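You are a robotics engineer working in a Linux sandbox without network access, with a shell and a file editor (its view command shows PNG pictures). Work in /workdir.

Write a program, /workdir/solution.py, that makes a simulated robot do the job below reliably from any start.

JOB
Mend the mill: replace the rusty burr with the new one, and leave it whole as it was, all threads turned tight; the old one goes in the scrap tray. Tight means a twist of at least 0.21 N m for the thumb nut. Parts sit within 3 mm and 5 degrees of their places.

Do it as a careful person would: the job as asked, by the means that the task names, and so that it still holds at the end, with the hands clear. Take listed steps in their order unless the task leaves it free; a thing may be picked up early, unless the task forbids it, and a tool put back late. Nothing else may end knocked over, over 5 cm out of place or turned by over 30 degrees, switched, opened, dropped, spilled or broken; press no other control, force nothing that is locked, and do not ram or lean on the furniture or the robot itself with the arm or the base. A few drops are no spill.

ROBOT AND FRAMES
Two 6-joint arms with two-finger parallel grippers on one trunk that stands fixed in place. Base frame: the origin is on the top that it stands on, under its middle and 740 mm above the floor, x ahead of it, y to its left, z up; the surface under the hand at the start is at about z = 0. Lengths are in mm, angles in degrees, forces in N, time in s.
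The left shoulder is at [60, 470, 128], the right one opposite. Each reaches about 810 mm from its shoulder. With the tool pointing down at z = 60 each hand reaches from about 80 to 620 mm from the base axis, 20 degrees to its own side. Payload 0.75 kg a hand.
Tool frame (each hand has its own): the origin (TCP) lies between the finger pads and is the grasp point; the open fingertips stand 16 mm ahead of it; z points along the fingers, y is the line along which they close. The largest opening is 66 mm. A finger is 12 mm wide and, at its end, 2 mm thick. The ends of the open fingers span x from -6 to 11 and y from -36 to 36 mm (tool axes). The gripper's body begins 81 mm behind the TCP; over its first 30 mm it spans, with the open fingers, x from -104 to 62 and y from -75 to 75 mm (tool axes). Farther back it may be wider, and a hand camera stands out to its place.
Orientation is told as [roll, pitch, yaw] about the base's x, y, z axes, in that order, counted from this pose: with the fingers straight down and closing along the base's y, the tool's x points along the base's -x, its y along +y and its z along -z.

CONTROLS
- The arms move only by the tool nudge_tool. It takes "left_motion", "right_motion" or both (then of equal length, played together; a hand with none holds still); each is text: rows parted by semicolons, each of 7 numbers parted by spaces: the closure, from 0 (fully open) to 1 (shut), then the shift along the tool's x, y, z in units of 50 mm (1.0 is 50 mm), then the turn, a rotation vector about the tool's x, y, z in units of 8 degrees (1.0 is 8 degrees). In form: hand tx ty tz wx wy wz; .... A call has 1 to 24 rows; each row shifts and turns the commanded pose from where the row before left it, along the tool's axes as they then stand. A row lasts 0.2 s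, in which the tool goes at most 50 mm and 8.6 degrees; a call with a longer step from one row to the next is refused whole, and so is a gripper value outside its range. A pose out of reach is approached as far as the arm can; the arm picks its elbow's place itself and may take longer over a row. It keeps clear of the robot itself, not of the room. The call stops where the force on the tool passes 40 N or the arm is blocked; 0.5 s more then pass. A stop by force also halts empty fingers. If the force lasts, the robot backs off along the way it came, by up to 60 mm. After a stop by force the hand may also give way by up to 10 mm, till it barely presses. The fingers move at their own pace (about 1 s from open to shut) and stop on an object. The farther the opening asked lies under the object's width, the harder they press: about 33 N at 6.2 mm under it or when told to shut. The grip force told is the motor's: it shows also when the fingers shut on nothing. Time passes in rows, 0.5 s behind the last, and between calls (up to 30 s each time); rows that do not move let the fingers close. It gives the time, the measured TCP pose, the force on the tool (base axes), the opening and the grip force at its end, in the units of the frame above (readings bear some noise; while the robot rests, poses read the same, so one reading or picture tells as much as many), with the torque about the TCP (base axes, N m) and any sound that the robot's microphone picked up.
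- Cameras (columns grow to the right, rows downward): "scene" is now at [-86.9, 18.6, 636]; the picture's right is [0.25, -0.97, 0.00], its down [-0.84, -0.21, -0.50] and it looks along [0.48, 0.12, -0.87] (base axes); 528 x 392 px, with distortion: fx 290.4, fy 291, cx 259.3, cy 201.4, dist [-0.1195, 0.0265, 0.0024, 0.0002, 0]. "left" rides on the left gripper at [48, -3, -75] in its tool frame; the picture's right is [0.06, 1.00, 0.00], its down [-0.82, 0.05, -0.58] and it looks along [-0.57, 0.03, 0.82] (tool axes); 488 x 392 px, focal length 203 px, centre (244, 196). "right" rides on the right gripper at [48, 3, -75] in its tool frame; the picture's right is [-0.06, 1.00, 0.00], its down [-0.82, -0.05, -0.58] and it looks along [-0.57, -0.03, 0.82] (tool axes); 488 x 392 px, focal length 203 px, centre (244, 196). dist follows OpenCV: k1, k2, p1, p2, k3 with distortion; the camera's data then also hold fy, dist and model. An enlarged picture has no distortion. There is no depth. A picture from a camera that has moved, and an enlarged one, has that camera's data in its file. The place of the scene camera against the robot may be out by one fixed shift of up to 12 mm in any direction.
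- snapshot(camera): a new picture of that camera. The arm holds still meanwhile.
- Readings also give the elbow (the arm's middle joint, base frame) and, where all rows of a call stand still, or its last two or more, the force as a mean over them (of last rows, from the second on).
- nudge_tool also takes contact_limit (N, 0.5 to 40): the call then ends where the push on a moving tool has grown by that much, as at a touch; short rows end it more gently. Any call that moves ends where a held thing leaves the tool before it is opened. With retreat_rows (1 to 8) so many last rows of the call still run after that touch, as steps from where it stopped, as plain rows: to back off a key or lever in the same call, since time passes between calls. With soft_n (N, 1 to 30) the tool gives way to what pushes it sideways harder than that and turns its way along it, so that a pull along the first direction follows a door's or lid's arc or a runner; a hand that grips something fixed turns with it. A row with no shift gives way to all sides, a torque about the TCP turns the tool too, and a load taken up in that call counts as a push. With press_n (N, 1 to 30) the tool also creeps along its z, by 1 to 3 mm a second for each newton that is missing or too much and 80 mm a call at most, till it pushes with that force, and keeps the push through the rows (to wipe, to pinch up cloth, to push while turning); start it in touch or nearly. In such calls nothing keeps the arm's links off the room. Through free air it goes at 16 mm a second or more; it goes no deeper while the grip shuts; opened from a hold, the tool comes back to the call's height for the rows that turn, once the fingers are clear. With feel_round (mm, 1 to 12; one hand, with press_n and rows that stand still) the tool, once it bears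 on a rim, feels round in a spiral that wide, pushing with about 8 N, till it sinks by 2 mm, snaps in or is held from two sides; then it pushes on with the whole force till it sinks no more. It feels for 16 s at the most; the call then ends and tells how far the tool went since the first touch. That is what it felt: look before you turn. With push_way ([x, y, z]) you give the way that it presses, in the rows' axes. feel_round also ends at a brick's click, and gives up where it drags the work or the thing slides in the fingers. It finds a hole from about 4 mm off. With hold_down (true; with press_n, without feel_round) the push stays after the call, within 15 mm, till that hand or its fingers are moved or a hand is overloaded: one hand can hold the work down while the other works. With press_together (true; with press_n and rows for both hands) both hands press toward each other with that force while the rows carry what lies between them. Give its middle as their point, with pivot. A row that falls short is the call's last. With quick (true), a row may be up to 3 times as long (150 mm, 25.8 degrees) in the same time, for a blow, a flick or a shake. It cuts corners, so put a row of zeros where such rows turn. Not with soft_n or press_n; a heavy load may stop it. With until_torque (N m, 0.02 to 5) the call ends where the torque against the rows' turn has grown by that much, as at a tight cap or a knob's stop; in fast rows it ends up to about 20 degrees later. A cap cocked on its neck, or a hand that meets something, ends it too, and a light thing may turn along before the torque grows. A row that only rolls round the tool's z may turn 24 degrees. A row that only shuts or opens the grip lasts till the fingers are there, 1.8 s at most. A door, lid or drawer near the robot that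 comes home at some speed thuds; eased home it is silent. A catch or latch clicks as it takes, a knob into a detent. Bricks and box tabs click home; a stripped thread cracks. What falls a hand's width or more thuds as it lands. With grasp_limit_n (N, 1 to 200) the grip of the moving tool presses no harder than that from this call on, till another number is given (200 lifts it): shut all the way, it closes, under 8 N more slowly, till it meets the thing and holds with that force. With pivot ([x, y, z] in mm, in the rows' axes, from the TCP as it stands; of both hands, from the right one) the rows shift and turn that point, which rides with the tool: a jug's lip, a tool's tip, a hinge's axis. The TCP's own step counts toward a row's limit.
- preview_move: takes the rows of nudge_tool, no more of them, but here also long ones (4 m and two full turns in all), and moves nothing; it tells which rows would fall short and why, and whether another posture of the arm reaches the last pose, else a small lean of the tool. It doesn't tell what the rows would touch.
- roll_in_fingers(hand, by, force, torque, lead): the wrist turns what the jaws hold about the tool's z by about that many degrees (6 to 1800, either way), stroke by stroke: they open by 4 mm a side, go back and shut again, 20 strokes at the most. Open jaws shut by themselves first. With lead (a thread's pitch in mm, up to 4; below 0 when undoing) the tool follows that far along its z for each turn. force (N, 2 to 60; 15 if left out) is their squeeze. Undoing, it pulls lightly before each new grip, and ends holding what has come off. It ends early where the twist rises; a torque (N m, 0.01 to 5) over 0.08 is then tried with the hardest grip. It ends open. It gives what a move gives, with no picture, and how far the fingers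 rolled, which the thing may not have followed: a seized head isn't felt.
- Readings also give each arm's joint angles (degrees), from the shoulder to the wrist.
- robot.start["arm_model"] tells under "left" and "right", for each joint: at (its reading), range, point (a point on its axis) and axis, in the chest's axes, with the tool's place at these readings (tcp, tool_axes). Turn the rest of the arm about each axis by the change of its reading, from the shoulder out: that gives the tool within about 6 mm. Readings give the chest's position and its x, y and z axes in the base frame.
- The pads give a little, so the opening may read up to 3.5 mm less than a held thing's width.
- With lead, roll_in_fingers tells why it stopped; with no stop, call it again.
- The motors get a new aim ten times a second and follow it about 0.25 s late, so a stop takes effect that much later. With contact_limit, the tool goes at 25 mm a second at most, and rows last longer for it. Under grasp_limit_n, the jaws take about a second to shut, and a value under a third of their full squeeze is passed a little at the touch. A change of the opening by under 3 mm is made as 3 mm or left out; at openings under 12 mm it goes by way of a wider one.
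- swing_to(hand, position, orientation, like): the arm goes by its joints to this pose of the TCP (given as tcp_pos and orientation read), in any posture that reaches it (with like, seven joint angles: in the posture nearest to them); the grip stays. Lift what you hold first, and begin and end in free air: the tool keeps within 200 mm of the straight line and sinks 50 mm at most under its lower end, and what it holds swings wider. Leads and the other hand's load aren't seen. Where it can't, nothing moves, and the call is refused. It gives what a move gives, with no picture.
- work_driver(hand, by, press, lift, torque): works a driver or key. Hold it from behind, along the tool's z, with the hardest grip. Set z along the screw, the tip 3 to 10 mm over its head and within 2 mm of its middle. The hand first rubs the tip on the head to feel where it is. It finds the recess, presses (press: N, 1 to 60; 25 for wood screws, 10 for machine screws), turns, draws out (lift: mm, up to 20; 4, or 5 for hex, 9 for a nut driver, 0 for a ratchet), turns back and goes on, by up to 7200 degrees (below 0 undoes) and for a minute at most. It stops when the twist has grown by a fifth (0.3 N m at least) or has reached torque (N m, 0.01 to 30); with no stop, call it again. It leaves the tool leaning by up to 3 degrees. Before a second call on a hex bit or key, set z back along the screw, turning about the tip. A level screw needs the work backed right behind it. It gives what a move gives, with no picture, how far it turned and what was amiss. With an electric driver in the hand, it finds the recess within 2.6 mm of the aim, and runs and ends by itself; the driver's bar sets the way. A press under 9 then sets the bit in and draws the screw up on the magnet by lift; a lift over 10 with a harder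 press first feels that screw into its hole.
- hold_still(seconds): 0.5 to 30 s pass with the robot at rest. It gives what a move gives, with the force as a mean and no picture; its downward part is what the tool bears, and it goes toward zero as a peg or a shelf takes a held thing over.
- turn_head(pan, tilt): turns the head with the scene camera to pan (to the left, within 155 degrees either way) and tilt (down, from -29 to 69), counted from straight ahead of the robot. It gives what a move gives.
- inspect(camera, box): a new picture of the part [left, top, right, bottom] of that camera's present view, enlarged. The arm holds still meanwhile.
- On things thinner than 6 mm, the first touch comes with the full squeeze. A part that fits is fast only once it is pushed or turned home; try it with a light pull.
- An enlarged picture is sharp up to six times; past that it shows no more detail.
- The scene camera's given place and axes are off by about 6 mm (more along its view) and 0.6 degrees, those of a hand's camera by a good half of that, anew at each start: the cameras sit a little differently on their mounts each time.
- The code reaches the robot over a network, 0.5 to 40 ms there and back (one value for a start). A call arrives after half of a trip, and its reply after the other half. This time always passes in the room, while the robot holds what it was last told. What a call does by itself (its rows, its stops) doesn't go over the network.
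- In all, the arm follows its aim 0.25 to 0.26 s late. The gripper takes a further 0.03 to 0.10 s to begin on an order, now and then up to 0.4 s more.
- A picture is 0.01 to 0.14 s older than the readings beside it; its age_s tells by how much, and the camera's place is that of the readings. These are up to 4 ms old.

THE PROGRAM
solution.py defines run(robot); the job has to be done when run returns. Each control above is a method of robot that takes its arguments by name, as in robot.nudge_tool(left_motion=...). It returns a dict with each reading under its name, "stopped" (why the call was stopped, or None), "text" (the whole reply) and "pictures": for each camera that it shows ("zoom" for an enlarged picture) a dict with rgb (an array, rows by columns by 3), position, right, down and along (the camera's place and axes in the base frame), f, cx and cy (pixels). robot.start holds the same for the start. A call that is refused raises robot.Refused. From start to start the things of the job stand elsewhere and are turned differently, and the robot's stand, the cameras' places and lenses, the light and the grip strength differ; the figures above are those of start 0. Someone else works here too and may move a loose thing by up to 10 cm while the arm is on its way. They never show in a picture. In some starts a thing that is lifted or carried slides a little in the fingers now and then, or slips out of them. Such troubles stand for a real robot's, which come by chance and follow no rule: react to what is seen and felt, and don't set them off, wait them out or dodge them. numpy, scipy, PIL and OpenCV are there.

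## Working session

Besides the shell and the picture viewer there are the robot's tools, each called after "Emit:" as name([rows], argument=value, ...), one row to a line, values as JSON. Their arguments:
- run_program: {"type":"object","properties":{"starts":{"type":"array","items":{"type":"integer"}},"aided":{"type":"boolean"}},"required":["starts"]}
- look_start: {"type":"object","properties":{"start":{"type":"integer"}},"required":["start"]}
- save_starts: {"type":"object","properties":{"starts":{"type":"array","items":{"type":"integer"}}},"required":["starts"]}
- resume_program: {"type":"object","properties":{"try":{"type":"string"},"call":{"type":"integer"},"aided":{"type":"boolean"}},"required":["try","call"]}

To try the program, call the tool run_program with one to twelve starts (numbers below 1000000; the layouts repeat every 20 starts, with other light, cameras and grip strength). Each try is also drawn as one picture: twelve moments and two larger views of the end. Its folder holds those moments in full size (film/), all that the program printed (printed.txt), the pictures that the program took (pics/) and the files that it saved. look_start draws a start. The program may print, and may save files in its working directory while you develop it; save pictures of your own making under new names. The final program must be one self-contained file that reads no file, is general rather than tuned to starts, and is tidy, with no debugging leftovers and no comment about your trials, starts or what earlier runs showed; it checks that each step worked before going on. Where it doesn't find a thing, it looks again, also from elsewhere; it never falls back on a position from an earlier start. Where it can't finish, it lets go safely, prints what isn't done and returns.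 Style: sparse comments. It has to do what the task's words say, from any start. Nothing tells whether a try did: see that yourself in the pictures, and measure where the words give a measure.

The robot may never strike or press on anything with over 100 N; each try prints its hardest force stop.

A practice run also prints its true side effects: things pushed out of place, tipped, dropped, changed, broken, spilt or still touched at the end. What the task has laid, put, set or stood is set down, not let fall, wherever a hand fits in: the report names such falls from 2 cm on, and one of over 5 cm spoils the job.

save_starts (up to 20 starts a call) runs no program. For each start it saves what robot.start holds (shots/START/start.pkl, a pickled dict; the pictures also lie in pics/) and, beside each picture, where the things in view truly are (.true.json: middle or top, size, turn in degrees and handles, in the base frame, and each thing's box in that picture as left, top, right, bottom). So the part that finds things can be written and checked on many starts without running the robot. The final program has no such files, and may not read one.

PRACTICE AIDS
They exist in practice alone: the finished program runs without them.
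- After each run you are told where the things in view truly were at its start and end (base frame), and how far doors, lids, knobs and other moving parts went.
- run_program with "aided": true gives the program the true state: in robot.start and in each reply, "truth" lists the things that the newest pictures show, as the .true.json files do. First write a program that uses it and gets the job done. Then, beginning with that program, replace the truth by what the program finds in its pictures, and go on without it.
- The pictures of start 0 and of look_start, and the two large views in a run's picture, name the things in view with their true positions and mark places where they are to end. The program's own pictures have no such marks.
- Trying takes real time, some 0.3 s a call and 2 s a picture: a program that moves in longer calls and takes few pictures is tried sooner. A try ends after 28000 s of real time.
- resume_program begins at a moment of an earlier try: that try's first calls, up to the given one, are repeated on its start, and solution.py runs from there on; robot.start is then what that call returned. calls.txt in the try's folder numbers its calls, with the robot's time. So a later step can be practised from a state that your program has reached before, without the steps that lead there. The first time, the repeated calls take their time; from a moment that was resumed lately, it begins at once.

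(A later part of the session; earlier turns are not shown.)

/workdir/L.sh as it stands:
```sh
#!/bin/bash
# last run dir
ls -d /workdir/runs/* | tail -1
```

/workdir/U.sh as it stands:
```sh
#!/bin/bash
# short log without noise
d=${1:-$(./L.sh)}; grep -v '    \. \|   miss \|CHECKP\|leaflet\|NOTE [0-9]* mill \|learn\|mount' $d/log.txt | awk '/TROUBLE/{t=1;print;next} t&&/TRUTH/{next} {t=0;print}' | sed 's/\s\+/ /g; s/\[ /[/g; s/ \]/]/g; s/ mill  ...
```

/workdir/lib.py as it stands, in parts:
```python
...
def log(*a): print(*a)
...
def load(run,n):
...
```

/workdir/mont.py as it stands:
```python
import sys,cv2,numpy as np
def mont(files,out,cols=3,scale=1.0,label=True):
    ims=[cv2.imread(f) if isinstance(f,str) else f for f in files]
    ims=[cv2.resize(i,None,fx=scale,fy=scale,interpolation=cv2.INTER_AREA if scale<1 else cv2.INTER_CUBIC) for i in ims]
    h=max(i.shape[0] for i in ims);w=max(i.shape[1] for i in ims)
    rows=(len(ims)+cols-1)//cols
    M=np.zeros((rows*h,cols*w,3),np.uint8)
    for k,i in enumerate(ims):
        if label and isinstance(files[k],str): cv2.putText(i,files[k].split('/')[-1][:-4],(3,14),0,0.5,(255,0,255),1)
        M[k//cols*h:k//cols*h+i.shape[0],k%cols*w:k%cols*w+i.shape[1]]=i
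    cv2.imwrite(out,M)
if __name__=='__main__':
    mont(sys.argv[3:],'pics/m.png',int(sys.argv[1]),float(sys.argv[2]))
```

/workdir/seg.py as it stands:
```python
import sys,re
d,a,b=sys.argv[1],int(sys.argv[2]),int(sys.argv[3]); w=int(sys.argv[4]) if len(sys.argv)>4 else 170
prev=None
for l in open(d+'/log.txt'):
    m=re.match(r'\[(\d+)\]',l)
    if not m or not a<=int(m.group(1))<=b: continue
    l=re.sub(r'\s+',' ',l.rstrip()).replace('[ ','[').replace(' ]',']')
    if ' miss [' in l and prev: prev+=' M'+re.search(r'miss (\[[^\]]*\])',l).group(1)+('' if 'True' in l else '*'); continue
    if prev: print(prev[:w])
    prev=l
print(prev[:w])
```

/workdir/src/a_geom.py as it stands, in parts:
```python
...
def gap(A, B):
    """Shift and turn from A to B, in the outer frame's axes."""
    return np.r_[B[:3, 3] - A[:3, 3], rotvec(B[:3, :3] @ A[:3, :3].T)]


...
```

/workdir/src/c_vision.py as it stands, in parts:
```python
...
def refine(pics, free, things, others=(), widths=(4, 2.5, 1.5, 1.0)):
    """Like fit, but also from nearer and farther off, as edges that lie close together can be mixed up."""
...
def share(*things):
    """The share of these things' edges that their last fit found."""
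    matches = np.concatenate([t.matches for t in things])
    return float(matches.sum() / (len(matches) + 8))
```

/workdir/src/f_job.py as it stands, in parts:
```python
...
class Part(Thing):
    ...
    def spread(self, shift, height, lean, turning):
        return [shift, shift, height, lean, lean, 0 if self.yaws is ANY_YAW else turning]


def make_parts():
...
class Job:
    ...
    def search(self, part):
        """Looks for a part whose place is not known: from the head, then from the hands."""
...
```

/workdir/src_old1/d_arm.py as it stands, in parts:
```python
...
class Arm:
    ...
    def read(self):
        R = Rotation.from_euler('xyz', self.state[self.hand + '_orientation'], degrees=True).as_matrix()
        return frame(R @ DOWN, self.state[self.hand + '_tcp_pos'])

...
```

Emit:
run_program(starts=[1514,1515,1516,1517,1518,1520,1521,1524,1525,1526], aided=true)

```text
start 1514: the program ran to its end; ended at 900 s after 568 calls; force stops 0; side effects: none; picture: runs/058_start1514/film.png
truly, at the start (base frame, mm): coffee mill middle [204.0, -19.0, 99.0], turned -122.0 degrees; new burr middle [258.0, 172.0, 23.0], turned 141.0 degrees; ring burr middle [204.0, -19.0, 110.0], turned -122.0 degrees; bean hopper middle [204.0, -19.0, 145.0], turned -122.0 degrees; mill crank middle [182.0, -55.0, 196.0], turned -122.0 degrees; thumb nut middle [204.0, -19.0, 196.0], turned -122.0 degrees; rusty burr middle [204.0, -19.0, 111.0], turned -122.0 degrees; mill scrap top [279.0, -213.0, 4.0], turned -83.0 degrees; scrap tray middle [279.0, -213.0, 12.0], turned -83.0 degrees; coffee mill leaflet middle [516.0, -20.0, 133.0], turned -70.0 degrees; spare part board middle [260.0, 197.0, 5.0], turned -114.0 degrees
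truly, at the end (base frame, mm): coffee mill middle [204.0, -19.0, 99.0], turned -122.0 degrees; new burr middle [205.0, -19.0, 111.0], turned 107.0 degrees; ring burr middle [204.0, -18.0, 110.0], turned -124.0 degrees; bean hopper middle [205.0, -18.0, 145.0], turned -125.0 degrees; mill crank middle [182.0, -54.0, 196.0], turned -123.0 degrees; thumb nut middle [204.0, -19.0, 196.0], turned 114.0 degrees; rusty burr middle [275.0, -210.0, 18.0], turned -151.0 degrees; mill scrap top [279.0, -209.0, 4.0], turned -83.0 degrees; small yellow t-shirt middle [298.0, -611.0, 32.0], its own corners (two of the hem, then the upper outer ends) [[219.0, -615.0, 1.0], [291.0, -607.0, 1.0], [347.0, -709.0, 1.0], [244.0, -534.0, 1.0]], the middle of its top edge [382.0, -633.0, 5.0], 21% lying open; spare part board middle [260.0, 197.0, 5.0], turned -114.0 degrees; scrap tray middle [279.0, -209.0, 12.0], turned -83.0 degrees
The mill is mended.

start 1515: the program ran to its end; ended at 796 s after 584 calls; force stops 0; side effects: none; picture: runs/058_start1515/film.png
truly, at the start (base frame, mm): coffee mill middle [276.0, 156.0, 99.0], turned -70.0 degrees; new burr middle [203.0, 357.0, 23.0], turned -63.0 degrees; ring burr middle [276.0, 156.0, 110.0], turned -70.0 degrees; bean hopper middle [276.0, 156.0, 145.0], turned -70.0 degrees; mill crank middle [291.0, 116.0, 196.0], turned -70.0 degrees; thumb nut middle [276.0, 156.0, 196.0], turned -70.0 degrees; rusty burr middle [276.0, 156.0, 111.0], turned -70.0 degrees; mill scrap top [317.0, -27.0, 4.0], turned -83.0 degrees; small yellow t-shirt middle [298.0, -461.0, 32.0], its own corners (two of the hem, then the upper outer ends) [[219.0, -465.0, 1.0], [291.0, -457.0, 1.0], [347.0, -559.0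, 1.0], [243.0, -384.0, 1.0]], the middle of its top edge [382.0, -484.0, 5.0], 21% lying open; spare part board middle [246.0, 327.0, 5.0], turned -74.0 degrees; coffee mill leaflet middle [526.0, 78.0, 133.0], turned -80.0 degrees
truly, at the end (base frame, mm): coffee mill middle [276.0, 156.0, 99.0], turned -70.0 degrees; new burr middle [276.0, 156.0, 111.0], turned -170.0 degrees; ring burr middle [277.0, 155.0, 110.0], turned -71.0 degrees; bean hopper middle [276.0, 155.0, 145.0], turned -71.0 degrees; mill crank middle [290.0, 116.0, 196.0], turned -71.0 degrees; thumb nut middle [276.0, 156.0, 196.0], turned -158.0 degrees; rusty burr middle [315.0, -28.0, 18.0], turned -24.0 degrees; mill scrap top [317.0, -27.0, 4.0], turned -83.0 degrees; small yellow t-shirt middle [298.0, -461.0, 32.0], its own corners (two of the hem, then the upper outer ends) [[219.0, -465.0, 1.0], [291.0, -457.0, 1.0], [347.0, -559.0, 1.0], [243.0, -384.0, 1.0]], the middle of its top edge [382.0, -484.0, 5.0], 21% lying open; spare part board middle [246.0, 327.0, 5.0], turned -74.0 degrees
The mill is mended.

start 1516: the program ran to its end; ended at 818 s after 555 calls; force stops 0; side effects: none; picture: runs/058_start1516/film.png
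truly, at the start (base frame, mm): coffee mill middle [261.0, 48.0, 99.0], turned -61.0 degrees; new burr middle [289.0, 246.0, 23.0], turned -39.0 degrees; ring burr middle [261.0, 48.0, 110.0], turned -61.0 degrees; bean hopper middle [261.0, 48.0, 145.0], turned -61.0 degrees; mill crank middle [282.0, 11.0, 196.0], turned -61.0 degrees; thumb nut middle [261.0, 48.0, 196.0], turned -61.0 degrees; rusty burr middle [261.0, 48.0, 111.0], turned -61.0 degrees; mill scrap top [291.0, -178.0, 4.0], turned -101.0 degrees; scrap tray middle [291.0, -178.0, 12.0], turned -101.0 degrees; spare part board middle [249.0, 237.0, 5.0], turned -73.0 degrees; coffee mill leaflet middle [536.0, -27.0, 133.0], turned -74.0 degrees
truly, at the end (base frame, mm): coffee mill middle [261.0, 48.0, 99.0], turned -61.0 degrees; new burr middle [261.0, 48.0, 111.0], turned -49.0 degrees; ring burr middle [261.0, 48.0, 110.0], turned -58.0 degrees; bean hopper middle [260.0, 48.0, 145.0], turned -58.0 degrees; mill crank middle [281.0, 11.0, 196.0], turned -61.0 degrees; thumb nut middle [261.0, 48.0, 196.0], turned -75.0 degrees; rusty burr middle [291.0, -176.0, 18.0], turned -142.0 degrees; mill scrap top [291.0, -178.0, 4.0], turned -101.0 degrees; small yellow t-shirt middle [298.0, -561.0, 32.0], its own corners (two of the hem, then the upper outer ends) [[219.0, -565.0, 1.0], [291.0, -557.0, 1.0], [347.0, -659.0, 1.0], [243.0, -484.0, 1.0]], the middle of its top edge [382.0, -584.0, 5.0], 21% lying open; spare part board middle [249.0, 238.0, 5.0], turned -73.0 degrees; scrap tray middle [291.0, -178.0, 12.0], turned -101.0 degrees
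The mill is mended.

start 1517: the program ran to its end; ended at 1069 s after 685 calls; force stops 0; side effects: none; picture: runs/058_start1517/film.png
truly, at the start (base frame, mm): coffee mill middle [205.0, 53.0, 99.0], turned -35.0 degrees; new burr middle [350.0, 289.0, 20.0], turned -120.0 degrees; ring burr middle [205.0, 53.0, 110.0], turned -35.0 degrees; bean hopper middle [205.0, 53.0, 145.0], turned -35.0 degrees; mill crank middle [240.0, 29.0, 196.0], turned -35.0 degrees; thumb nut middle [205.0, 53.0, 196.0], turned -35.0 degrees; rusty burr middle [205.0, 53.0, 111.0], turned -35.0 degrees; mill scrap top [313.0, -138.0, 4.0], turned -75.0 degrees; scrap tray middle [313.0, -138.0, 12.0], turned -75.0 degrees; spare part board middle [294.0, 270.0, 5.0], turned -90.0 degrees; coffee mill leaflet middle [536.0, -17.0, 133.0], turned -99.0 degrees
truly, at the end (base frame, mm): coffee mill middle [205.0, 53.0, 99.0], turned -35.0 degrees; new burr middle [205.0, 53.0, 111.0], turned 162.0 degrees; ring burr middle [204.0, 53.0, 110.0], turned -25.0 degrees; bean hopper middle [204.0, 53.0, 145.0], turned -40.0 degrees; mill crank middle [239.0, 29.0, 196.0], turned -36.0 degrees; thumb nut middle [205.0, 53.0, 196.0], turned -58.0 degrees; rusty burr middle [313.0, -141.0, 18.0], turned -93.0 degrees; mill scrap top [314.0, -143.0, 4.0], turned -74.0 degrees; small yellow t-shirt middle [348.0, -511.0, 32.0], its own corners (two of the hem, then the upper outer ends) [[269.0, -515.0, 1.0], [341.0, -507.0, 1.0], [397.0, -609.0, 1.0], [293.0, -434.0, 1.0]], the middle of its top edge [432.0, -533.0, 5.0], 21% lying open; spare part board middle [294.0, 270.0, 5.0], turned -90.0 degrees; scrap tray middle [314.0, -143.0, 12.0], turned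 -74.0 degrees
the hopper is not where it was
stopped in row 4 (left hand): the held thing left the tool; the commanded pose is now the measured one
the thumb nut needs another grip
The mill is mended.

start 1518: the program ran to its end; ended at 917 s after 605 calls; force stops 0; side effects: none; picture: runs/058_start1518/film.png
truly, at the start (base frame, mm): coffee mill middle [203.0, 62.0, 99.0], turned -50.0 degrees; new burr middle [324.0, 316.0, 23.0], turned -146.0 degrees; ring burr middle [203.0, 62.0, 110.0], turned -50.0 degrees; bean hopper middle [203.0, 62.0, 145.0], turned -50.0 degrees; mill crank middle [230.0, 30.0, 196.0], turned -50.0 degrees; thumb nut middle [203.0, 62.0, 196.0], turned -50.0 degrees; rusty burr middle [203.0, 62.0, 111.0], turned -50.0 degrees; mill scrap top [332.0, -134.0, 4.0], turned -66.0 degrees; scrap tray middle [332.0, -134.0, 12.0], turned -66.0 degrees; spare part board middle [297.0, 276.0, 5.0], turned -85.0 degrees; coffee mill leaflet middle [595.0, 26.0, 133.0], turned -92.0 degrees
truly, at the end (base frame, mm): coffee mill middle [203.0, 62.0, 99.0], turned -50.0 degrees; new burr middle [203.0, 62.0, 111.0], turned 162.0 degrees; ring burr middle [204.0, 63.0, 110.0], turned -50.0 degrees; bean hopper middle [205.0, 62.0, 145.0], turned -45.0 degrees; mill crank middle [230.0, 30.0, 196.0], turned -50.0 degrees; thumb nut middle [203.0, 62.0, 196.0], turned 130.0 degrees; rusty burr middle [332.0, -134.0, 18.0], turned -86.0 degrees; mill scrap top [332.0, -134.0, 4.0], turned -66.0 degrees; small yellow t-shirt middle [348.0, -511.0, 32.0], its own corners (two of the hem, then the upper outer ends) [[269.0, -515.0, 1.0], [341.0, -507.0, 1.0], [397.0, -609.0, 1.0], [293.0, -434.0, 1.0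]], the middle of its top edge [432.0, -533.0, 5.0], 21% lying open; spare part board middle [297.0, 276.0, 5.0], turned -85.0 degrees
The mill is mended.

start 1520: the program ran to its end; ended at 806 s after 561 calls; force stops 0; side effects: none; picture: runs/058_start1520/film.png
truly, at the start (base frame, mm): coffee mill middle [216.0, 131.0, 99.0], turned -82.0 degrees; new burr middle [223.0, 348.0, 23.0], turned 4.0 degrees; ring burr middle [216.0, 131.0, 110.0], turned -82.0 degrees; bean hopper middle [216.0, 131.0, 145.0], turned -82.0 degrees; mill crank middle [222.0, 89.0, 196.0], turned -82.0 degrees; thumb nut middle [216.0, 131.0, 196.0], turned -82.0 degrees; rusty burr middle [216.0, 131.0, 111.0], turned -82.0 degrees; mill scrap top [301.0, -48.0, 4.0], turned -77.0 degrees; small yellow t-shirt middle [298.0, -461.0, 32.0], its own corners (two of the hem, then the upper outer ends) [[219.0, -465.0, 1.0], [291.0, -457.0, 1.0], [347.0, -559.0, 1.0], [243.0, -384.0, 1.0]], the middle of its top edge [382.0, -484.0, 5.0], 21% lying open; spare part board middle [252.0, 314.0, 5.0], turned -102.0 degrees; coffee mill leaflet middle [548.0, 131.0, 133.0], turned -95.0 degrees
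truly, at the end (base frame, mm): coffee mill middle [216.0, 131.0, 99.0], turned -82.0 degrees; new burr middle [216.0, 132.0, 111.0], turned 49.0 degrees; ring burr middle [216.0, 131.0, 110.0], turned -82.0 degrees; bean hopper middle [217.0, 132.0, 145.0], turned -82.0 degrees; mill crank middle [221.0, 90.0, 196.0], turned -82.0 degrees; thumb nut middle [216.0, 131.0, 196.0], turned 135.0 degrees; rusty burr middle [299.0, -50.0, 18.0], turned -39.0 degrees; mill scrap top [301.0, -48.0, 4.0], turned -77.0 degrees; small yellow t-shirt middle [298.0, -461.0, 32.0], its own corners (two of the hem, then the upper outer ends) [[219.0, -465.0, 1.0], [291.0, -457.0, 1.0], [347.0, -559.0, 1.0], [243.0, -384.0, 1.0]], the middle of its top edge [382.0, -484.0, 5.0], 21% lying open; spare part board middle [251.0, 314.0, 5.0], turned -102.0 degrees
The mill is mended.

start 1521: the program ran to its end; ended at 822 s after 580 calls; force stops 0; side effects: none; picture: runs/058_start1521/film.png
truly, at the start (base frame, mm): coffee mill middle [260.0, 131.0, 99.0], turned -114.0 degrees; new burr middle [224.0, 358.0, 20.0], turned -106.0 degrees; ring burr middle [260.0, 131.0, 110.0], turned -114.0 degrees; bean hopper middle [260.0, 131.0, 145.0], turned -114.0 degrees; mill crank middle [243.0, 92.0, 196.0], turned -114.0 degrees; thumb nut middle [260.0, 131.0, 196.0], turned -114.0 degrees; rusty burr middle [260.0, 131.0, 111.0], turned -114.0 degrees; mill scrap top [307.0, -73.0, 4.0], turned -74.0 degrees; small yellow t-shirt middle [298.0, -461.0, 32.0], its own corners (two of the hem, then the upper outer ends) [[219.0, -465.0, 1.0], [291.0, -457.0, 1.0], [347.0, -559.0, 1.0], [243.0, -384.0, 1.0]], the middle of its top edge [382.0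, -484.0, 5.0], 21% lying open; spare part board middle [255.0, 306.0, 5.0], turned -87.0 degrees; coffee mill leaflet middle [514.0, 192.0, 133.0], turned -94.0 degrees
truly, at the end (base frame, mm): coffee mill middle [260.0, 131.0, 99.0], turned -114.0 degrees; new burr middle [261.0, 131.0, 111.0], turned 137.0 degrees; ring burr middle [261.0, 130.0, 110.0], turned -115.0 degrees; bean hopper middle [261.0, 130.0, 145.0], turned -115.0 degrees; mill crank middle [243.0, 92.0, 196.0], turned -115.0 degrees; thumb nut middle [260.0, 131.0, 196.0], turned 103.0 degrees; rusty burr middle [306.0, -73.0, 18.0], turned -84.0 degrees; mill scrap top [307.0, -73.0, 4.0], turned -74.0 degrees; small yellow t-shirt middle [298.0, -461.0, 32.0], its own corners (two of the hem, then the upper outer ends) [[219.0, -465.0, 1.0], [291.0, -457.0, 1.0], [347.0, -559.0, 1.0], [243.0, -384.0, 1.0]], the middle of its top edge [382.0, -484.0, 5.0], 21% lying open; spare part board middle [255.0, 306.0, 5.0], turned -87.0 degrees; coffee mill leaflet middle [514.0, 192.0, 133.0], turned -94.0 degrees
the new burr is not where it was
The mill is mended.

start 1524: the program ran to its end; ended at 891 s after 562 calls; force stops 0; side effects: none; picture: runs/058_start1524/film.png
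truly, at the start (base frame, mm): coffee mill middle [208.0, -21.0, 99.0], turned -67.0 degrees; new burr middle [292.0, 152.0, 23.0], turned 14.0 degrees; ring burr middle [208.0, -21.0, 110.0], turned -67.0 degrees; bean hopper middle [208.0, -21.0, 145.0], turned -67.0 degrees; mill crank middle [224.0, -59.0, 196.0], turned -67.0 degrees; thumb nut middle [208.0, -21.0, 196.0], turned -67.0 degrees; rusty burr middle [208.0, -21.0, 111.0], turned -67.0 degrees; mill scrap top [340.0, -211.0, 4.0], turned -71.0 degrees; scrap tray middle [340.0, -211.0, 12.0], turned -71.0 degrees; coffee mill leaflet middle [556.0, -159.0, 133.0], turned -96.0 degrees; spare part board middle [295.0, 170.0, 5.0], turned -90.0 degrees
truly, at the end (base frame, mm): coffee mill middle [209.0, -21.0, 99.0], turned -68.0 degrees; new burr middle [209.0, -21.0, 111.0], turned -5.0 degrees; ring burr middle [208.0, -21.0, 110.0], turned -66.0 degrees; bean hopper middle [209.0, -21.0, 145.0], turned -63.0 degrees; mill crank middle [224.0, -60.0, 196.0], turned -68.0 degrees; thumb nut middle [209.0, -21.0, 196.0], turned 142.0 degrees; rusty burr middle [340.0, -209.0, 18.0], turned -123.0 degrees; mill scrap top [341.0, -210.0, 4.0], turned -71.0 degrees; small yellow t-shirt middle [348.0, -611.0, 32.0], its own corners (two of the hem, then the upper outer ends) [[269.0, -615.0, 1.0], [341.0, -607.0, 1.0], [397.0, -709.0, 1.0], [294.0, -534.0, 1.0]], the middle of its top edge [432.0, -633.0, 5.0], 21% lying open; scrap tray middle [341.0, -210.0, 12.0], turned -71.0 degrees; spare part board middle [295.0, 170.0, 5.0], turned -90.0 degrees
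The mill is mended.

start 1525: the program ran to its end; ended at 874 s after 588 calls; force stops 0; side effects: none; picture: runs/058_start1525/film.png
truly, at the start (base frame, mm): coffee mill middle [180.0, 74.0, 99.0], turned -95.0 degrees; new burr middle [229.0, 230.0, 23.0], turned -61.0 degrees; ring burr middle [180.0, 74.0, 110.0], turned -95.0 degrees; bean hopper middle [180.0, 74.0, 145.0], turned -95.0 degrees; mill crank middle [176.0, 32.0, 196.0], turned -95.0 degrees; thumb nut middle [180.0, 74.0, 196.0], turned -95.0 degrees; rusty burr middle [180.0, 74.0, 111.0], turned -95.0 degrees; mill scrap top [248.0, -124.0, 4.0], turned -95.0 degrees; scrap tray middle [248.0, -124.0, 12.0], turned -95.0 degrees; spare part board middle [264.0, 236.0, 5.0], turned -87.0 degrees; coffee mill leaflet middle [525.0, -85.0, 133.0], turned -101.0 degrees
truly, at the end (base frame, mm): coffee mill middle [180.0, 74.0, 99.0], turned -95.0 degrees; new burr middle [180.0, 74.0, 111.0], turned -95.0 degrees; ring burr middle [180.0, 74.0, 110.0], turned -93.0 degrees; bean hopper middle [180.0, 75.0, 145.0], turned -89.0 degrees; mill crank middle [176.0, 32.0, 196.0], turned -95.0 degrees; thumb nut middle [180.0, 74.0, 196.0], turned 164.0 degrees; rusty burr middle [248.0, -124.0, 18.0], turned -174.0 degrees; mill scrap top [248.0, -125.0, 4.0], turned -95.0 degrees; small yellow t-shirt middle [298.0, -561.0, 32.0], its own corners (two of the hem, then the upper outer ends) [[219.0, -565.0, 1.0], [291.0, -557.0, 1.0], [347.0, -659.0, 1.0], [243.0, -484.0, 1.0]], the middle of its top edge [382.0, -584.0, 5.0], 21% lying open; spare part board middle [264.0, 236.0, 5.0], turned -87.0 degrees
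stopped in row 5 (left hand): the held thing left the tool; the commanded pose is now the measured one
The mill is mended.

start 1526: the program ran to its end; ended at 859 s after 560 calls; force stops 0; side effects: none; picture: runs/058_start1526/film.png
truly, at the start (base frame, mm): coffee mill middle [238.0, -47.0, 99.0], turned -139.0 degrees; new burr middle [305.0, 113.0, 20.0], turned 65.0 degrees; ring burr middle [238.0, -47.0, 110.0], turned -139.0 degrees; bean hopper middle [238.0, -47.0, 145.0], turned -139.0 degrees; mill crank middle [206.0, -75.0, 196.0], turned -139.0 degrees; thumb nut middle [238.0, -47.0, 196.0], turned -139.0 degrees; rusty burr middle [238.0, -47.0, 111.0], turned -139.0 degrees; mill scrap top [311.0, -239.0, 4.0], turned -91.0 degrees; scrap tray middle [311.0, -239.0, 12.0], turned -91.0 degrees; small yellow t-shirt middle [348.0, -611.0, 32.0], its own corners (two of the hem, then the upper outer ends) [[269.0, -615.0, 1.0], [341.0, -607.0, 1.0], [397.0, -709.0, 1.0], [293.0, -534.0, 1.0]], the middle of its top edge [432.0, -634.0, 5.0], 21% lying open; spare part board middle [296.0, 168.0, 5.0], turned -85.0 degrees
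truly, at the end (base frame, mm): coffee mill middle [238.0, -47.0, 99.0], turned -139.0 degrees; new burr middle [238.0, -47.0, 111.0], turned 85.0 degrees; ring burr middle [237.0, -46.0, 110.0], turned -137.0 degrees; bean hopper middle [238.0, -46.0, 145.0], turned -132.0 degrees; mill crank middle [206.0, -75.0, 196.0], turned -139.0 degrees; thumb nut middle [238.0, -47.0, 196.0], turned 115.0 degrees; rusty burr middle [312.0, -239.0, 18.0], turned 144.0 degrees; mill scrap top [312.0, -241.0, 4.0], turned -91.0 degrees; small yellow t-shirt middle [348.0, -611.0, 32.0], its own corners (two of the hem, then the upper outer ends) [[269.0, -615.0, 1.0], [341.0, -607.0, 1.0], [397.0, -709.0, 1.0], [293.0, -534.0, 1.0]], the middle of its top edge [432.0, -634.0, 5.0], 21% lying open; scrap tray middle [312.0, -241.0, 12.0], turned -91.0 degrees; spare part board middle [296.0, 168.0, 5.0], turned -85.0 degrees
The mill is mended.
```

```bash
cd /workdir && cat st.py | head -40 && python3 st.py 'runs/05[78]_*' 2>&1 | tail -30; for s in 1514 1517; do n=$(grep "down rusty" runs/058_start$s/log.txt | head -1 | grep -o '^\[[0-9]*' | tr -d '['); echo == $s $n; python3 seg.py runs/058_start$s $((n-12)) $((n+2)) | cut -c1-160; done
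```

```text
import re,glob,sys
import numpy as np
for d in sorted(glob.glob(sys.argv[1])):
    try: t=open(d+'/log.txt').read()
    except: continue
    f=lambda p:np.array([float(x) for x in re.findall(p,t)]or[9])
    s=f(r'sight all (\S+)');tr=f(r'NOTE \d+ tray (\S+)');h=f(r'held \D+ (\d\.\d\d)');lo=f(r'locate \D+ (\d\.\d\d)');i=f(r'inspect \D+ (\d\.\d\d)');m=f(r'NOTE \d+ mill (\S+)');mo=f(r'NOTE \d+ mount (\S+)');le=f(r'\] leaflet (\S+)')
    rb=f(r'recognise rusty burr (\S+)')
    print(d[5:],'sight',np.sort(s)[:3],'tray',tr,'held',h.min(),'loc',np.sort(lo)[:2],'insp',i.min(),'mill',m.min(),'mount',mo,'leaf',le.min(),'rb',rb[-1])
057_start1019 sight [0.67 0.67 0.68] tray [1.93] held 0.64 loc [0.15 0.18] insp 0.67 mill 0.76 mount [0.88 0.88] leaf 0.71 rb 0.78
057_start1502 sight [0.63 0.65 0.67] tray [1.59] held 0.48 loc [0.47 0.66] insp 0.56 mill 0.74 mount [0.87 0.89] leaf 0.77 rb 0.7
057_start1510 sight [0.67 0.67 0.68] tray [1.49] held 0.63 loc [0.15 0.47] insp 0.63 mill 0.75 mount [0.92] leaf 0.78 rb 0.65
057_start1511 sight [0.58 0.62 0.66] tray [1.89] held 0.62 loc [0.09 0.47] insp 0.68 mill 0.78 mount [0.82 0.88] leaf 0.73 rb 0.7
057_start1512 sight [0.67 0.69 0.7 ] tray [1.02] held 0.61 loc [0.48 0.71] insp 0.66 mill 0.77 mount [0.9  0.92] leaf 0.68 rb 0.69
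057_start1513 sight [0.59 0.6  0.6 ] tray [1.76] held 0.61 loc [0.47 0.48] insp 0.64 mill 0.64 mount [0.91] leaf 0.63 rb 0.69
058_start1514 sight [0.66 0.67 0.72] tray [1.29] held 0.64 loc [0.51 0.7 ] insp 0.68 mill 0.75 mount [0.89 0.86] leaf 0.79 rb 0.69
058_start1515 sight [0.69 0.7  0.7 ] tray [1.74] held 0.66 loc [0.46 0.72] insp 0.7 mill 0.77 mount [0.78 0.88] leaf 0.72 rb 0.73
058_start1516 sight [0.7 0.7 0.7] tray [1.92] held 0.66 loc [0.5  0.69] insp 0.69 mill 0.77 mount [0.91 0.86] leaf 0.74 rb 0.69
058_start1517 sight [0.67 0.67 0.67] tray [1.9] held 0.65 loc [0.1  0.47] insp 0.64 mill 0.74 mount [0.91 0.89] leaf 0.61 rb 0.67
058_start1518 sight [0.6  0.6  0.61] tray [1.87] held 0.64 loc [0.47 0.48] insp 0.61 mill 0.77 mount [0.91 0.9 ] leaf 0.76 rb 0.7
058_start1520 sight [0.69 0.69 0.69] tray [1.63] held 0.68 loc [0.48 0.66] insp 0.66 mill 0.74 mount [0.91] leaf 0.74 rb 0.72
058_start1521 sight [0.63 0.63 0.63] tray [1.66] held 0.64 loc [0.13 0.21] insp 0.67 mill 0.72 mount [0.86] leaf 0.71 rb 0.69
058_start1524 sight [0.66 0.67 0.71] tray [1.8] held 0.63 loc [0.5  0.64] insp 0.58 mill 0.7 mount [0.91 0.9 ] leaf 0.72 rb 0.68
058_start1525 sight [0.68 0.7  0.7 ] tray [1.94] held 0.65 loc [0.49 0.66] insp 0.68 mill 0.73 mount [0.91 0.92] leaf 0.74 rb 0.73
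058_start1526 sight [0.68 0.71 0.72] tray [1.92] held 0.64 loc [0.48 0.62] insp 0.61 mill 0.68 mount [0.87 0.86] leaf 0.78 rb 0.67
== 1514 246
[234] . r 387.30 [216.3 -13.54 230.98] [1.6 -28.5 64.7] F [-0.6 2.4 -5.2] tw -0.04 w 37.00 33.20 M[0.38 0.99 -3.43 -0.5 0.1 -0.26]*
[234] CHECKPOINT step234 real 483
[235] . r 392.50 [281.92 -204.76 93.68] [0.2 -29.2 33.4] F [0.4 -1.2 3.6] tw 0.05 w 37.00 33.40 M[-2.69 0.65 -1.61 0.29 0.41 0.12]
[236] NOTE 24 tray 1.29 0.62 [2.62 -1.71 0.03 0. 0. 0.93]
[237] . r 394.60 [287.31 -205.84 57.35] [-0.7 -29.9 33.6] F [-0.2 0.6 3.] tw 0.08 w 37.00 33.00 M[0.07 1.27 2.03 0.21 0.06 0.31]
[239] held rusty burr 0.85 [-0.3 0.08 0.11 -0.02 -0.22 0.02] at [8.25 0.08 19.92]
[240] . r 396.40 [286.71 -206.9 37.1] [-1.2 -30. 33.2] F [-0.1 1.5 1.9] tw 0.05 w 37.00 33.00 M[-0.39 0.41 0.88 0.14 0.27 -0.03]
[241] . r 397.30 [286.25 -206.9 34.01] [-1.4 -30.4 33.6] F [-0.1 0.2 3.2] tw 0.09 w 37.00 32.70 M[-0.85 0.41 0.28 0.21 0.04 0.35]*
[242] . r 398.30 [285.71 -206.67 31.48] [-1.4 -30.3 33.7] F [-0.6 0.5 2.5] tw 0.05 w 37.00 32.70 M[-1.39 0.63 0.26 0.15 0.19 0.47]*
[243] . r 399.20 [285.28 -206.55 28.94] [-1.4 -30.3 33.9] F [-1.3 0.8 2.1] tw 0.04 w 37.00 32.70 M[-1.82 0.75 0.21 0.14 0.28 0.7]*
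[244] . r 400.10 [285.63 -207.69 26.17] [-2. -30.4 34.2] F [-0.6 0.7 2.8] tw 0.07 w 37.00 32.50 M[-1.47 -0.39 -0.05 -0.25 0.07 0.74]*
[245] . r 401.10 [286.48 -206.31 25.77] [-1.9 -30.9 34.1] F [-4.9 -3.2 8.9] tw 0.04 w 37.00 33.00 M[-0.61 1. 2.05 0.08 -0.13 0.74]*
[246] . r 402.00 [287.76 -204.66 25.4] [-1.5 -31.6 33.6] F [-3. -2.7 11.3] tw 0.11 w 37.00 32.80 M[0.66 2.65 4.17 0.71 -0.29 0.51]*
[246] down rusty burr [290.91 -202.14 4.21] 0.76
[247] . r 403.20 [286.75 -205.73 22.55] [-1.7 -30.9 33.9] F [-0.3 -0.8 4.6] tw -0.01 w 49.50 0.20
[248] . r 405.10 [288.2 -204.99 69.35] [-0.8 -30. 34.4] F [1.1 0.5 -6.1] tw -0.06 w 49.90 0.10 M[1.57 0.59 1.8 0.1 -0.64 0.22]
[248] TRUTH rusty burr [275.0, -210.0, 18.0] -151.00 0 mill [204.0, -19.0, 99.0]
[248] CHECKPOINT step248 real 511
== 1517 271
[259] . r 438.90 [293.43 -139.21 117.09] [2. -31.3 10.8] F [0.2 0.6 1.9] tw 0.07 w 35.80 32.20
[260] . r 440.00 [293.64 -138.92 92.23] [1.9 -31.4 10.9] F [-0.6 0.2 2.6] tw 0.10 w 35.80 32.70 M[-0.59 -1.47 0.33 -0.17 0.49 -0.29]
[261] NOTE 30 tray 1.90 0.85 [2.53 0.85 -0.46 0. 0. -0.37]
[262] . r 442.30 [296.43 -134.96 50.02] [2.1 -32.1 10.9] F [0. 2. 2.8] tw 0.10 w 35.80 33.30 M[-0.33 1.65 -1.43 0.18 -0.06 -0.05]
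[264] held rusty burr 0.88 [-0.2 -0.13 0.32 0.09 0.51 -0.06] at [4.96 -0.13 18.28]
[265] . r 443.80 [296.72 -136.9 33.35] [2.1 -32.7 11.1] F [1.5 0.9 3.] tw 0.04 w 35.80 32.90 M[0.48 -0.25 0.33 0.08 -0.13 0.2]
[266] . r 444.70 [296.22 -136.69 31.45] [2.2 -32.6 10.8] F [-2.5 -4.9 -0.4] tw -0.00 w 35.80 32.50 M[-0.03 -0.04 0.93 0.14 -0.01 -0.04]*
[267] . r 445.60 [296.37 -135.97 28.83] [2.3 -32.7 11.] F [0. 0.3 2.5] tw 0.08 w 35.80 32.90 M[0.12 0.68 0.81 0.25 -0.08 0.22]*
[268] . r 446.50 [296.03 -136.44 26.22] [2.3 -32.8 11.2] F [0. 1.5 2.9] tw 0.05 w 35.80 32.80 M[-0.21 0.21 0.7 0.27 -0.17 0.43]*
[269] . r 447.40 [296.14 -136.04 23.42] [1.9 -32.6 11.3] F [-1.3 -5.8 -0.1] tw -0.03 w 35.80 33.00 M[-0.1 0.62 0.4 -0.1 -0.04 0.31]*
[270] . r 448.30 [297.12 -135.62 22.71] [2.3 -32.8 10.7] F [0.2 -0.4 4.9] tw 0.04 w 35.80 33.30 M[0.87 1.04 2.2 0.27 -0.17 -0.06]*
[271] . r 449.20 [297.48 -134.9 22.61] [2.2 -33.1 11.3] F [-1.9 -1.3 7.9] tw -0.02 w 35.80 32.80 M[1.24 1.75 4.6 0.25 -0.47 0.49]*
[271] down rusty burr [303.29 -133.35 4.65] 0.53
[272] . r 450.40 [296.57 -133.69 22.31] [2.1 -33.2 11.6] F [-1.2 -1.2 6.9] tw 0.03 w 49.30 0.00
[273] . r 452.30 [296.18 -134.01 65.78] [2.1 -33.1 11.8] F [0.4 0.1 -5.1] tw -0.02 w 49.80 0.10 M[-0.4 -0.27 -1.54 -0.06 -0.02 0.09]
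[273] TRUTH rusty burr [313.0, -141.0, 18.0] -93.00 0 mill [205.0, 53.0, 99.0]
[273] CHECKPOINT step273 real 603
```

```bash
cd /workdir && grep "\] held " runs/05[78]*/log.txt | sed 's/\s\+/ /g; s/\[ /[/g; s/runs\///; s/\/log.txt//' | awk '{for(i=1;i<=NF;i++) if ($i ~ /^0\.[0-9][0-9]$/) { if ($i<0.6) print; break } }' | cut -c1-130; grep -h "held hopper" runs/058*/log.txt | sed 's/\s\+/ /g; s/\[ /[/g' | awk '{r=$8+0; if (r>2.5||r<-2.5) print}' | cut -c1-110; grep -h "inspect" runs/057_start1502/log.txt runs/058_start1524/log.txt | sed 's/\s\+/ /g; s/\[ /[/g' | cut -c1-120; ./U.sh runs/058_start1517 120 | awk '/left the tool/{f=1} f' | head -32
```

```text
057_start1502:[362] held hopper 0.56 [0.28 -0.28 3.01 0.54 0.61 0.08] at [4.76 43.5 58.09]
057_start1502:[364] held hopper 0.48 [-0.37 0.43 -1.57 -0.59 -0.5 -0.07] at [4.38 43.92 56.52]
057_start1502:[369] held hopper 0.49 [-0.2 0.42 0.71 -0.34 -0.05 -0. ] at [4.19 44.34 57.23]
057_start1502:[382] held hopper 0.57 [0.68 -1.29 0.43 1.22 0.67 0.08] at [4.86 43.05 57.66]
[149] held hopper 0.70 [1.24 -4.28 13.33 4.71 1.61 0.27] at [2.34 46.43 68.4 ]
[304] NOTE 36 inspect new burr 0.56 0.56 [1.41 -0.08 97.09 -0.77 -0.83 -0. ] True
[348] NOTE 42 inspect ring burr 0.76 0.77 [0.42 -0.09 93.52 -0.02 -0.32 -0. ] True
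[392] NOTE 48 inspect hopper 0.74 0.74 [1.14 0.42 119.72 0.13 0.22 0. ] True
[425] NOTE 53 inspect crank 0.73 0.73 [-0.76 0.83 177.8 -2.81 5.95 1. ] True
[454] NOTE 59 inspect thumb nut 0.83 0.83 [0.82 0.36 194.05 0.32 -0.32 -0. ] True
[314] NOTE 33 inspect new burr 0.58 0.59 [0.9 0.13 97.36 -0.18 -0.7 0. ] True
[361] NOTE 39 inspect ring burr 0.81 0.82 [-0.19 -1.03 93.67 0.03 -0.35 -0. ] True
[409] NOTE 45 inspect hopper 0.80 0.80 [-0.2 0.62 119.17 -0.07 0.1 0. ] True
[450] NOTE 51 inspect crank 0.74 0.76 [-1.26 0.98 178.18 -2.75 5.76 0.97] True
[476] NOTE 57 inspect thumb nut 0.83 0.83 [0.01 0.17 194.4 -0.12 -0.13 -0. ] True
[479] TROUBLE Slip stopped in row 4 (left hand): the held thing left the tool; the commanded pose is now the measured on
[487] NOTE 61 recognise thumb nut 0.72 [-23.86 148.04 -0.89] 1.00 
[492] NOTE 62 locate thumb nut 0.73 [-21.73 148.61 -4.84] 0.35
[492] NOTE 63 locate thumb nut 0.69 [-21.77 148.52 16.11] 179.80
[492] TROUBLE Awkward the thumb nut needs another grip thumb nut
[496] NOTE 64 locate thumb nut 0.69 [-21.86 147.68 16.4] 179.81
[496] NOTE 65 locate thumb nut 0.71 [-21.93 147.75 -4.66] 0.33
[499] TRUTH thumb nut [-14.0, 142.0, 8.0] 150.00 180
[505] held thumb nut 0.70 [0. -0.02 -0.46 -0.01 -0.02 -0.01] at [7.44 -0.02 5.18]
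[512] down thumb nut [133.27 261.75 12.82] 89.40
[514] TRUTH thumb nut [149.0, 262.0, 13.0] -80.00 90
[520] NOTE 67 recognise thumb nut 0.78 [132.58 264.94 15.79] 89.62 [(np.float64(0.4), 25), (np.float64(0.33), 41), (0.78
[523] NOTE 68 locate thumb nut 0.75 [133.11 265.7 13.55] 90.18
[523] NOTE 69 locate thumb nut 0.50 [153.82 269.03 13.38] 89.90
[526] TRUTH thumb nut [149.0, 262.0, 13.0] -80.00 90
[531] held thumb nut 0.80 [-0.01 -0.1 -0.25 0.17 0.51 -0.23] at [10.89 -0.1 11.82]
[539] down thumb nut [380.75 190.64 1.98] 23.87
[541] TRUTH thumb nut [388.0, 189.0, 8.0] -146.00 0
[546] NOTE 70 locate thumb nut 0.78 [379.67 192.22 -0.72] 0.28
[546] NOTE 71 locate thumb nut 0.49 [379.69 192.3 20.22] 179.82
[551] TRUTH thumb nut [389.0, 189.0, 8.0] -145.00 0
[556] held thumb nut 0.80 [0.31 0.01 -0.48 -0.02 0.23 0.] at [3.59 0.01 16.53]
[556] NOTE 72 sight all 0.75 mil 0.78 sha 0.55 hop 0.78 cra 0.49 [196.13 57.75 0.38] [0.02 0.02 -36.08]
[559] held thumb nut 0.75 [-0.01 -0.06 -0.04 0.14 -0.16 0.] at [3.58 -0.05 16.48]
[559] NOTE 73 sight all 0.75 mil 0.67 sha 0.31 hop 0.81 cra 0.40 [196.93 55.89 0.15] [-0.5 -0.38 -36.81]
[565] bears thumb nut 2.70 0 [-0.31 -0.32] [-0.15 -0.24 194.16 -0.09 0.11 121.62]
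[565] seated thumb nut [-0.15 -0.24 194.16 -0.09 0.11 121.62]
[567] TRUTH thumb nut [205.0, 53.0, 202.0] -40.00 0
[570] NOTE 74 sight all 0.74 mil 0.75 sha 0.60 hop 0.77 cra 0.54 [196.19 57.57 -0.49] [-0.03 -0.05 -35.78]
[570] NOTE 75 inspect thumb nut 0.80 0.79 [0.18 -0. 194.14 -0.22 -0.35 -0.] True
[570] TRUTH thumb nut [205.0, 53.0, 202.0] -40.00 0
[570] TRUTH
```

```bash
cd /workdir && R=runs/057_start1502; grep "NOTE" $R/log.txt | awk '{n=substr($1,2)+0} n>=360&&n<=385' | cut -c1-100; ls $R | grep -E "n04[4-6]_"; python3 mont.py 3 1.1 $R/n044_0_*.jpg $R/n044_1_*.jpg $R/n045_1_*.jpg
```

```text
[364] NOTE 44 sight all 0.77 mil 0.85 sha 0.29 new 0.00 rin 0.44 [197.15   0.26   0.26] [ -0.12   0.
[369] NOTE 45 sight all 0.77 mil 0.85 sha 0.57 new 0.00 rin 0.48 [196.95  -0.13   0.38] [ -0.11  -0.
[382] NOTE 46 sight all 0.72 mil 0.84 sha 0.63 new 0.44 rin 0.65 [197.33   0.19   0.95] [  0.09   0.
n044_0_sight.jpg
n044_1_sight.jpg
n045_0_sight.jpg
n045_1_sight.jpg
n046_0_sight.jpg
n046_1_sight.jpg
```

View /workdir/pics/m.png

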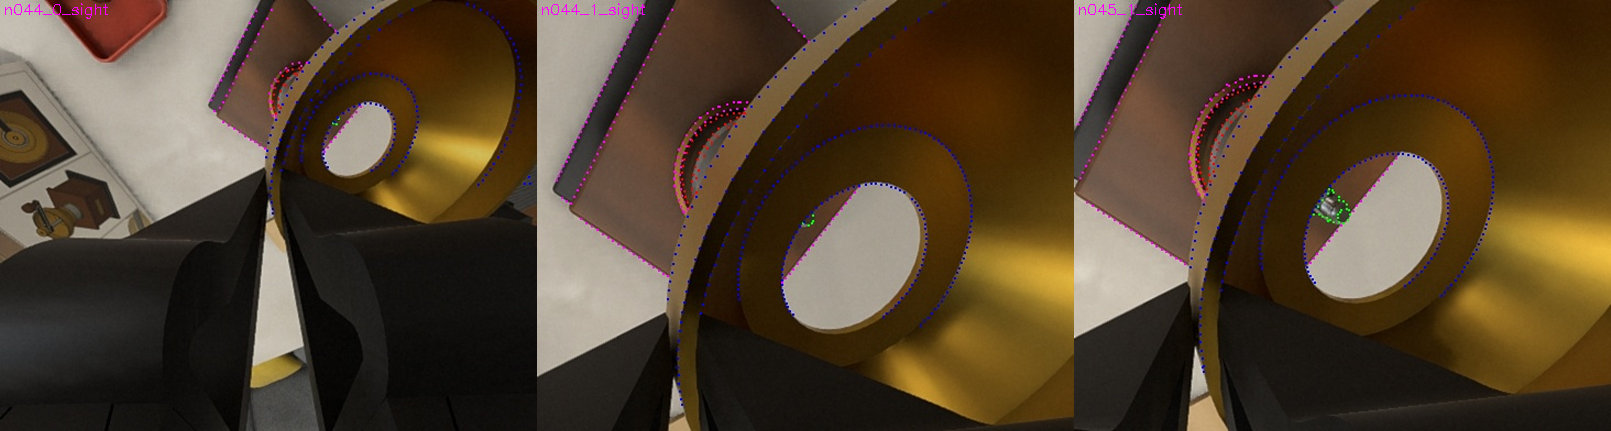

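```bash
cd /workdir && cat > t31.py <<'E'
from lib import *
import re,sys
cases=[]
for run in ['runs/057_start1502','runs/056_start1502','runs/057_start1513','runs/058_start1514','runs/058_start1524','runs/056_start1022']:
    L=open(run+'/log.txt').read().split('\n')
    for a,b in zip(L,L[1:]):
        m=re.search(r'NOTE (\d+) sight',b)
        if 'held hopper' in a and m: cases.append((run,int(m.group(1))))
for run,n in cases:
    r=load(run,n); T0=r['poses']['hopper']; out=[]
    part=make_parts()[3]; others=r['fingers']
    for sp,w in (((1.5,1.5,3,2),(4,2.5,1.5,1)),((1.5,1.5,3,2),(10,7,5,3,2,1.3,1)),((3,3,5,2),(10,7,5,3,2,1.3,1))):
        part.T=T0; refine(r['P'],{part:part.spread(*sp)},[part],others,w); out.append('%.2f %s'%(share(part),gap(T0,part.T)[:5].round(1)))
    print(run[5:],n,*out)
E
python3 t31.py | sed 's/\s\+/ /g; s/\[ /[/g'
```

```text
057_start1502 44 0.47 [0. -0. 0.1 -0. -0. ] 0.47 [0. -0.1 0.1 -0. -0. ] 0.47 [-0. 0. -0. 0. 0.]
057_start1502 45 0.48 [0.5 -0.5 1. -0.2 -0.4] 0.48 [0. -0. 0. -0. 0.] 0.48 [0. -0. 0.1 -0. 0. ]
057_start1502 46 0.53 [-0. 0. -0. 0. 0.] 0.53 [-0. 0. -0. 0. 0.] 0.53 [-0.1 0. -0.1 0. 0.1]
056_start1502 70 0.48 [1. -1.5 -0.1 -1.3 -0.9] 0.48 [1. -1.5 -0. -1.3 -0.9] 0.49 [0.9 -1.5 -0.2 -1.3 -0.8]
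057_start1513 39 0.62 [-0.1 -0. 0.1 -0. 0. ] 0.62 [-0.1 -0. 0.1 -0. 0. ] 0.62 [-0.1 -0. 0.1 -0. 0. ]
057_start1513 40 0.64 [0. 0. -0. 0. -0.] 0.64 [0. 0. -0. 0. -0.] 0.64 [0. 0. -0. 0. -0.]
057_start1513 41 0.62 [-0.4 0.1 0.2 0.2 0.2] 0.60 [-0.1 0. -0. 0.1 0. ] 0.60 [-0.1 0. 0. 0.1 0. ]
057_start1513 46 0.69 [-0. -0. 0.1 0. 0. ] 0.69 [0. 0. -0. 0. -0.] 0.70 [0. 0. -0. 0. -0.]
057_start1513 47 0.69 [-0. -0. 0.1 0. 0. ] 0.69 [0. 0. -0. -0. -0.] 0.68 [-0. -0. 0. -0. 0.]
057_start1513 48 0.60 [0. 0. -0. 0. -0.] 0.60 [0. 0. -0. -0. -0.] 0.60 [-0. -0. 0. 0. 0.]
058_start1514 43 0.65 [0. 0. 0. 0. -0.] 0.65 [0. 0. 0.1 0. -0. ] 0.65 [0. 0. 0.1 0. -0. ]
058_start1514 44 0.64 [0. -0. 0. -0. 0.] 0.64 [0. -0. 0. -0. 0.] 0.64 [0. -0. 0.1 -0. -0. ]
058_start1514 45 0.65 [0. -0.2 -0. -0.2 0. ] 0.65 [0. -0.2 -0. -0.2 0. ] 0.65 [0. -0.2 -0. -0.2 0. ]
058_start1524 41 0.64 [0. -0. 0. -0. 0.] 0.64 [0. -0. 0. -0. 0.] 0.64 [0. -0. 0. -0. 0.]
058_start1524 42 0.65 [0. -0. 0.1 -0. -0. ] 0.65 [0. -0. 0.1 -0. -0. ] 0.65 [0. -0. 0.1 -0. -0. ]
058_start1524 43 0.62 [0.1 -0. -0. -0. -0.1] 0.62 [0.1 -0. -0. -0. -0.1] 0.61 [0. -0. -0.1 -0. -0.1]
056_start1022 41 0.59 [0. -0. 0.1 -0. 0. ] 0.59 [0. -0. 0.1 -0. 0. ] 0.59 [0. -0. 0. -0. 0.]
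056_start1022 42 0.64 [0.1 0. 0.1 0. -0.1] 0.64 [0.1 0. 0.1 0. -0.1] 0.64 [0. 0.1 0. 0.1 -0. ]
056_start1022 47 0.59 [-0. -0. -0.1 -0. 0. ] 0.59 [-0. 0. -0.1 -0. 0. ] 0.59 [-0. 0. -0.1 -0. 0. ]
056_start1022 48 0.61 [0. 0. 0.1 0. -0. ] 0.61 [-0. -0. -0. -0. 0.] 0.61 [-0. 0. 0. 0. 0.]
```

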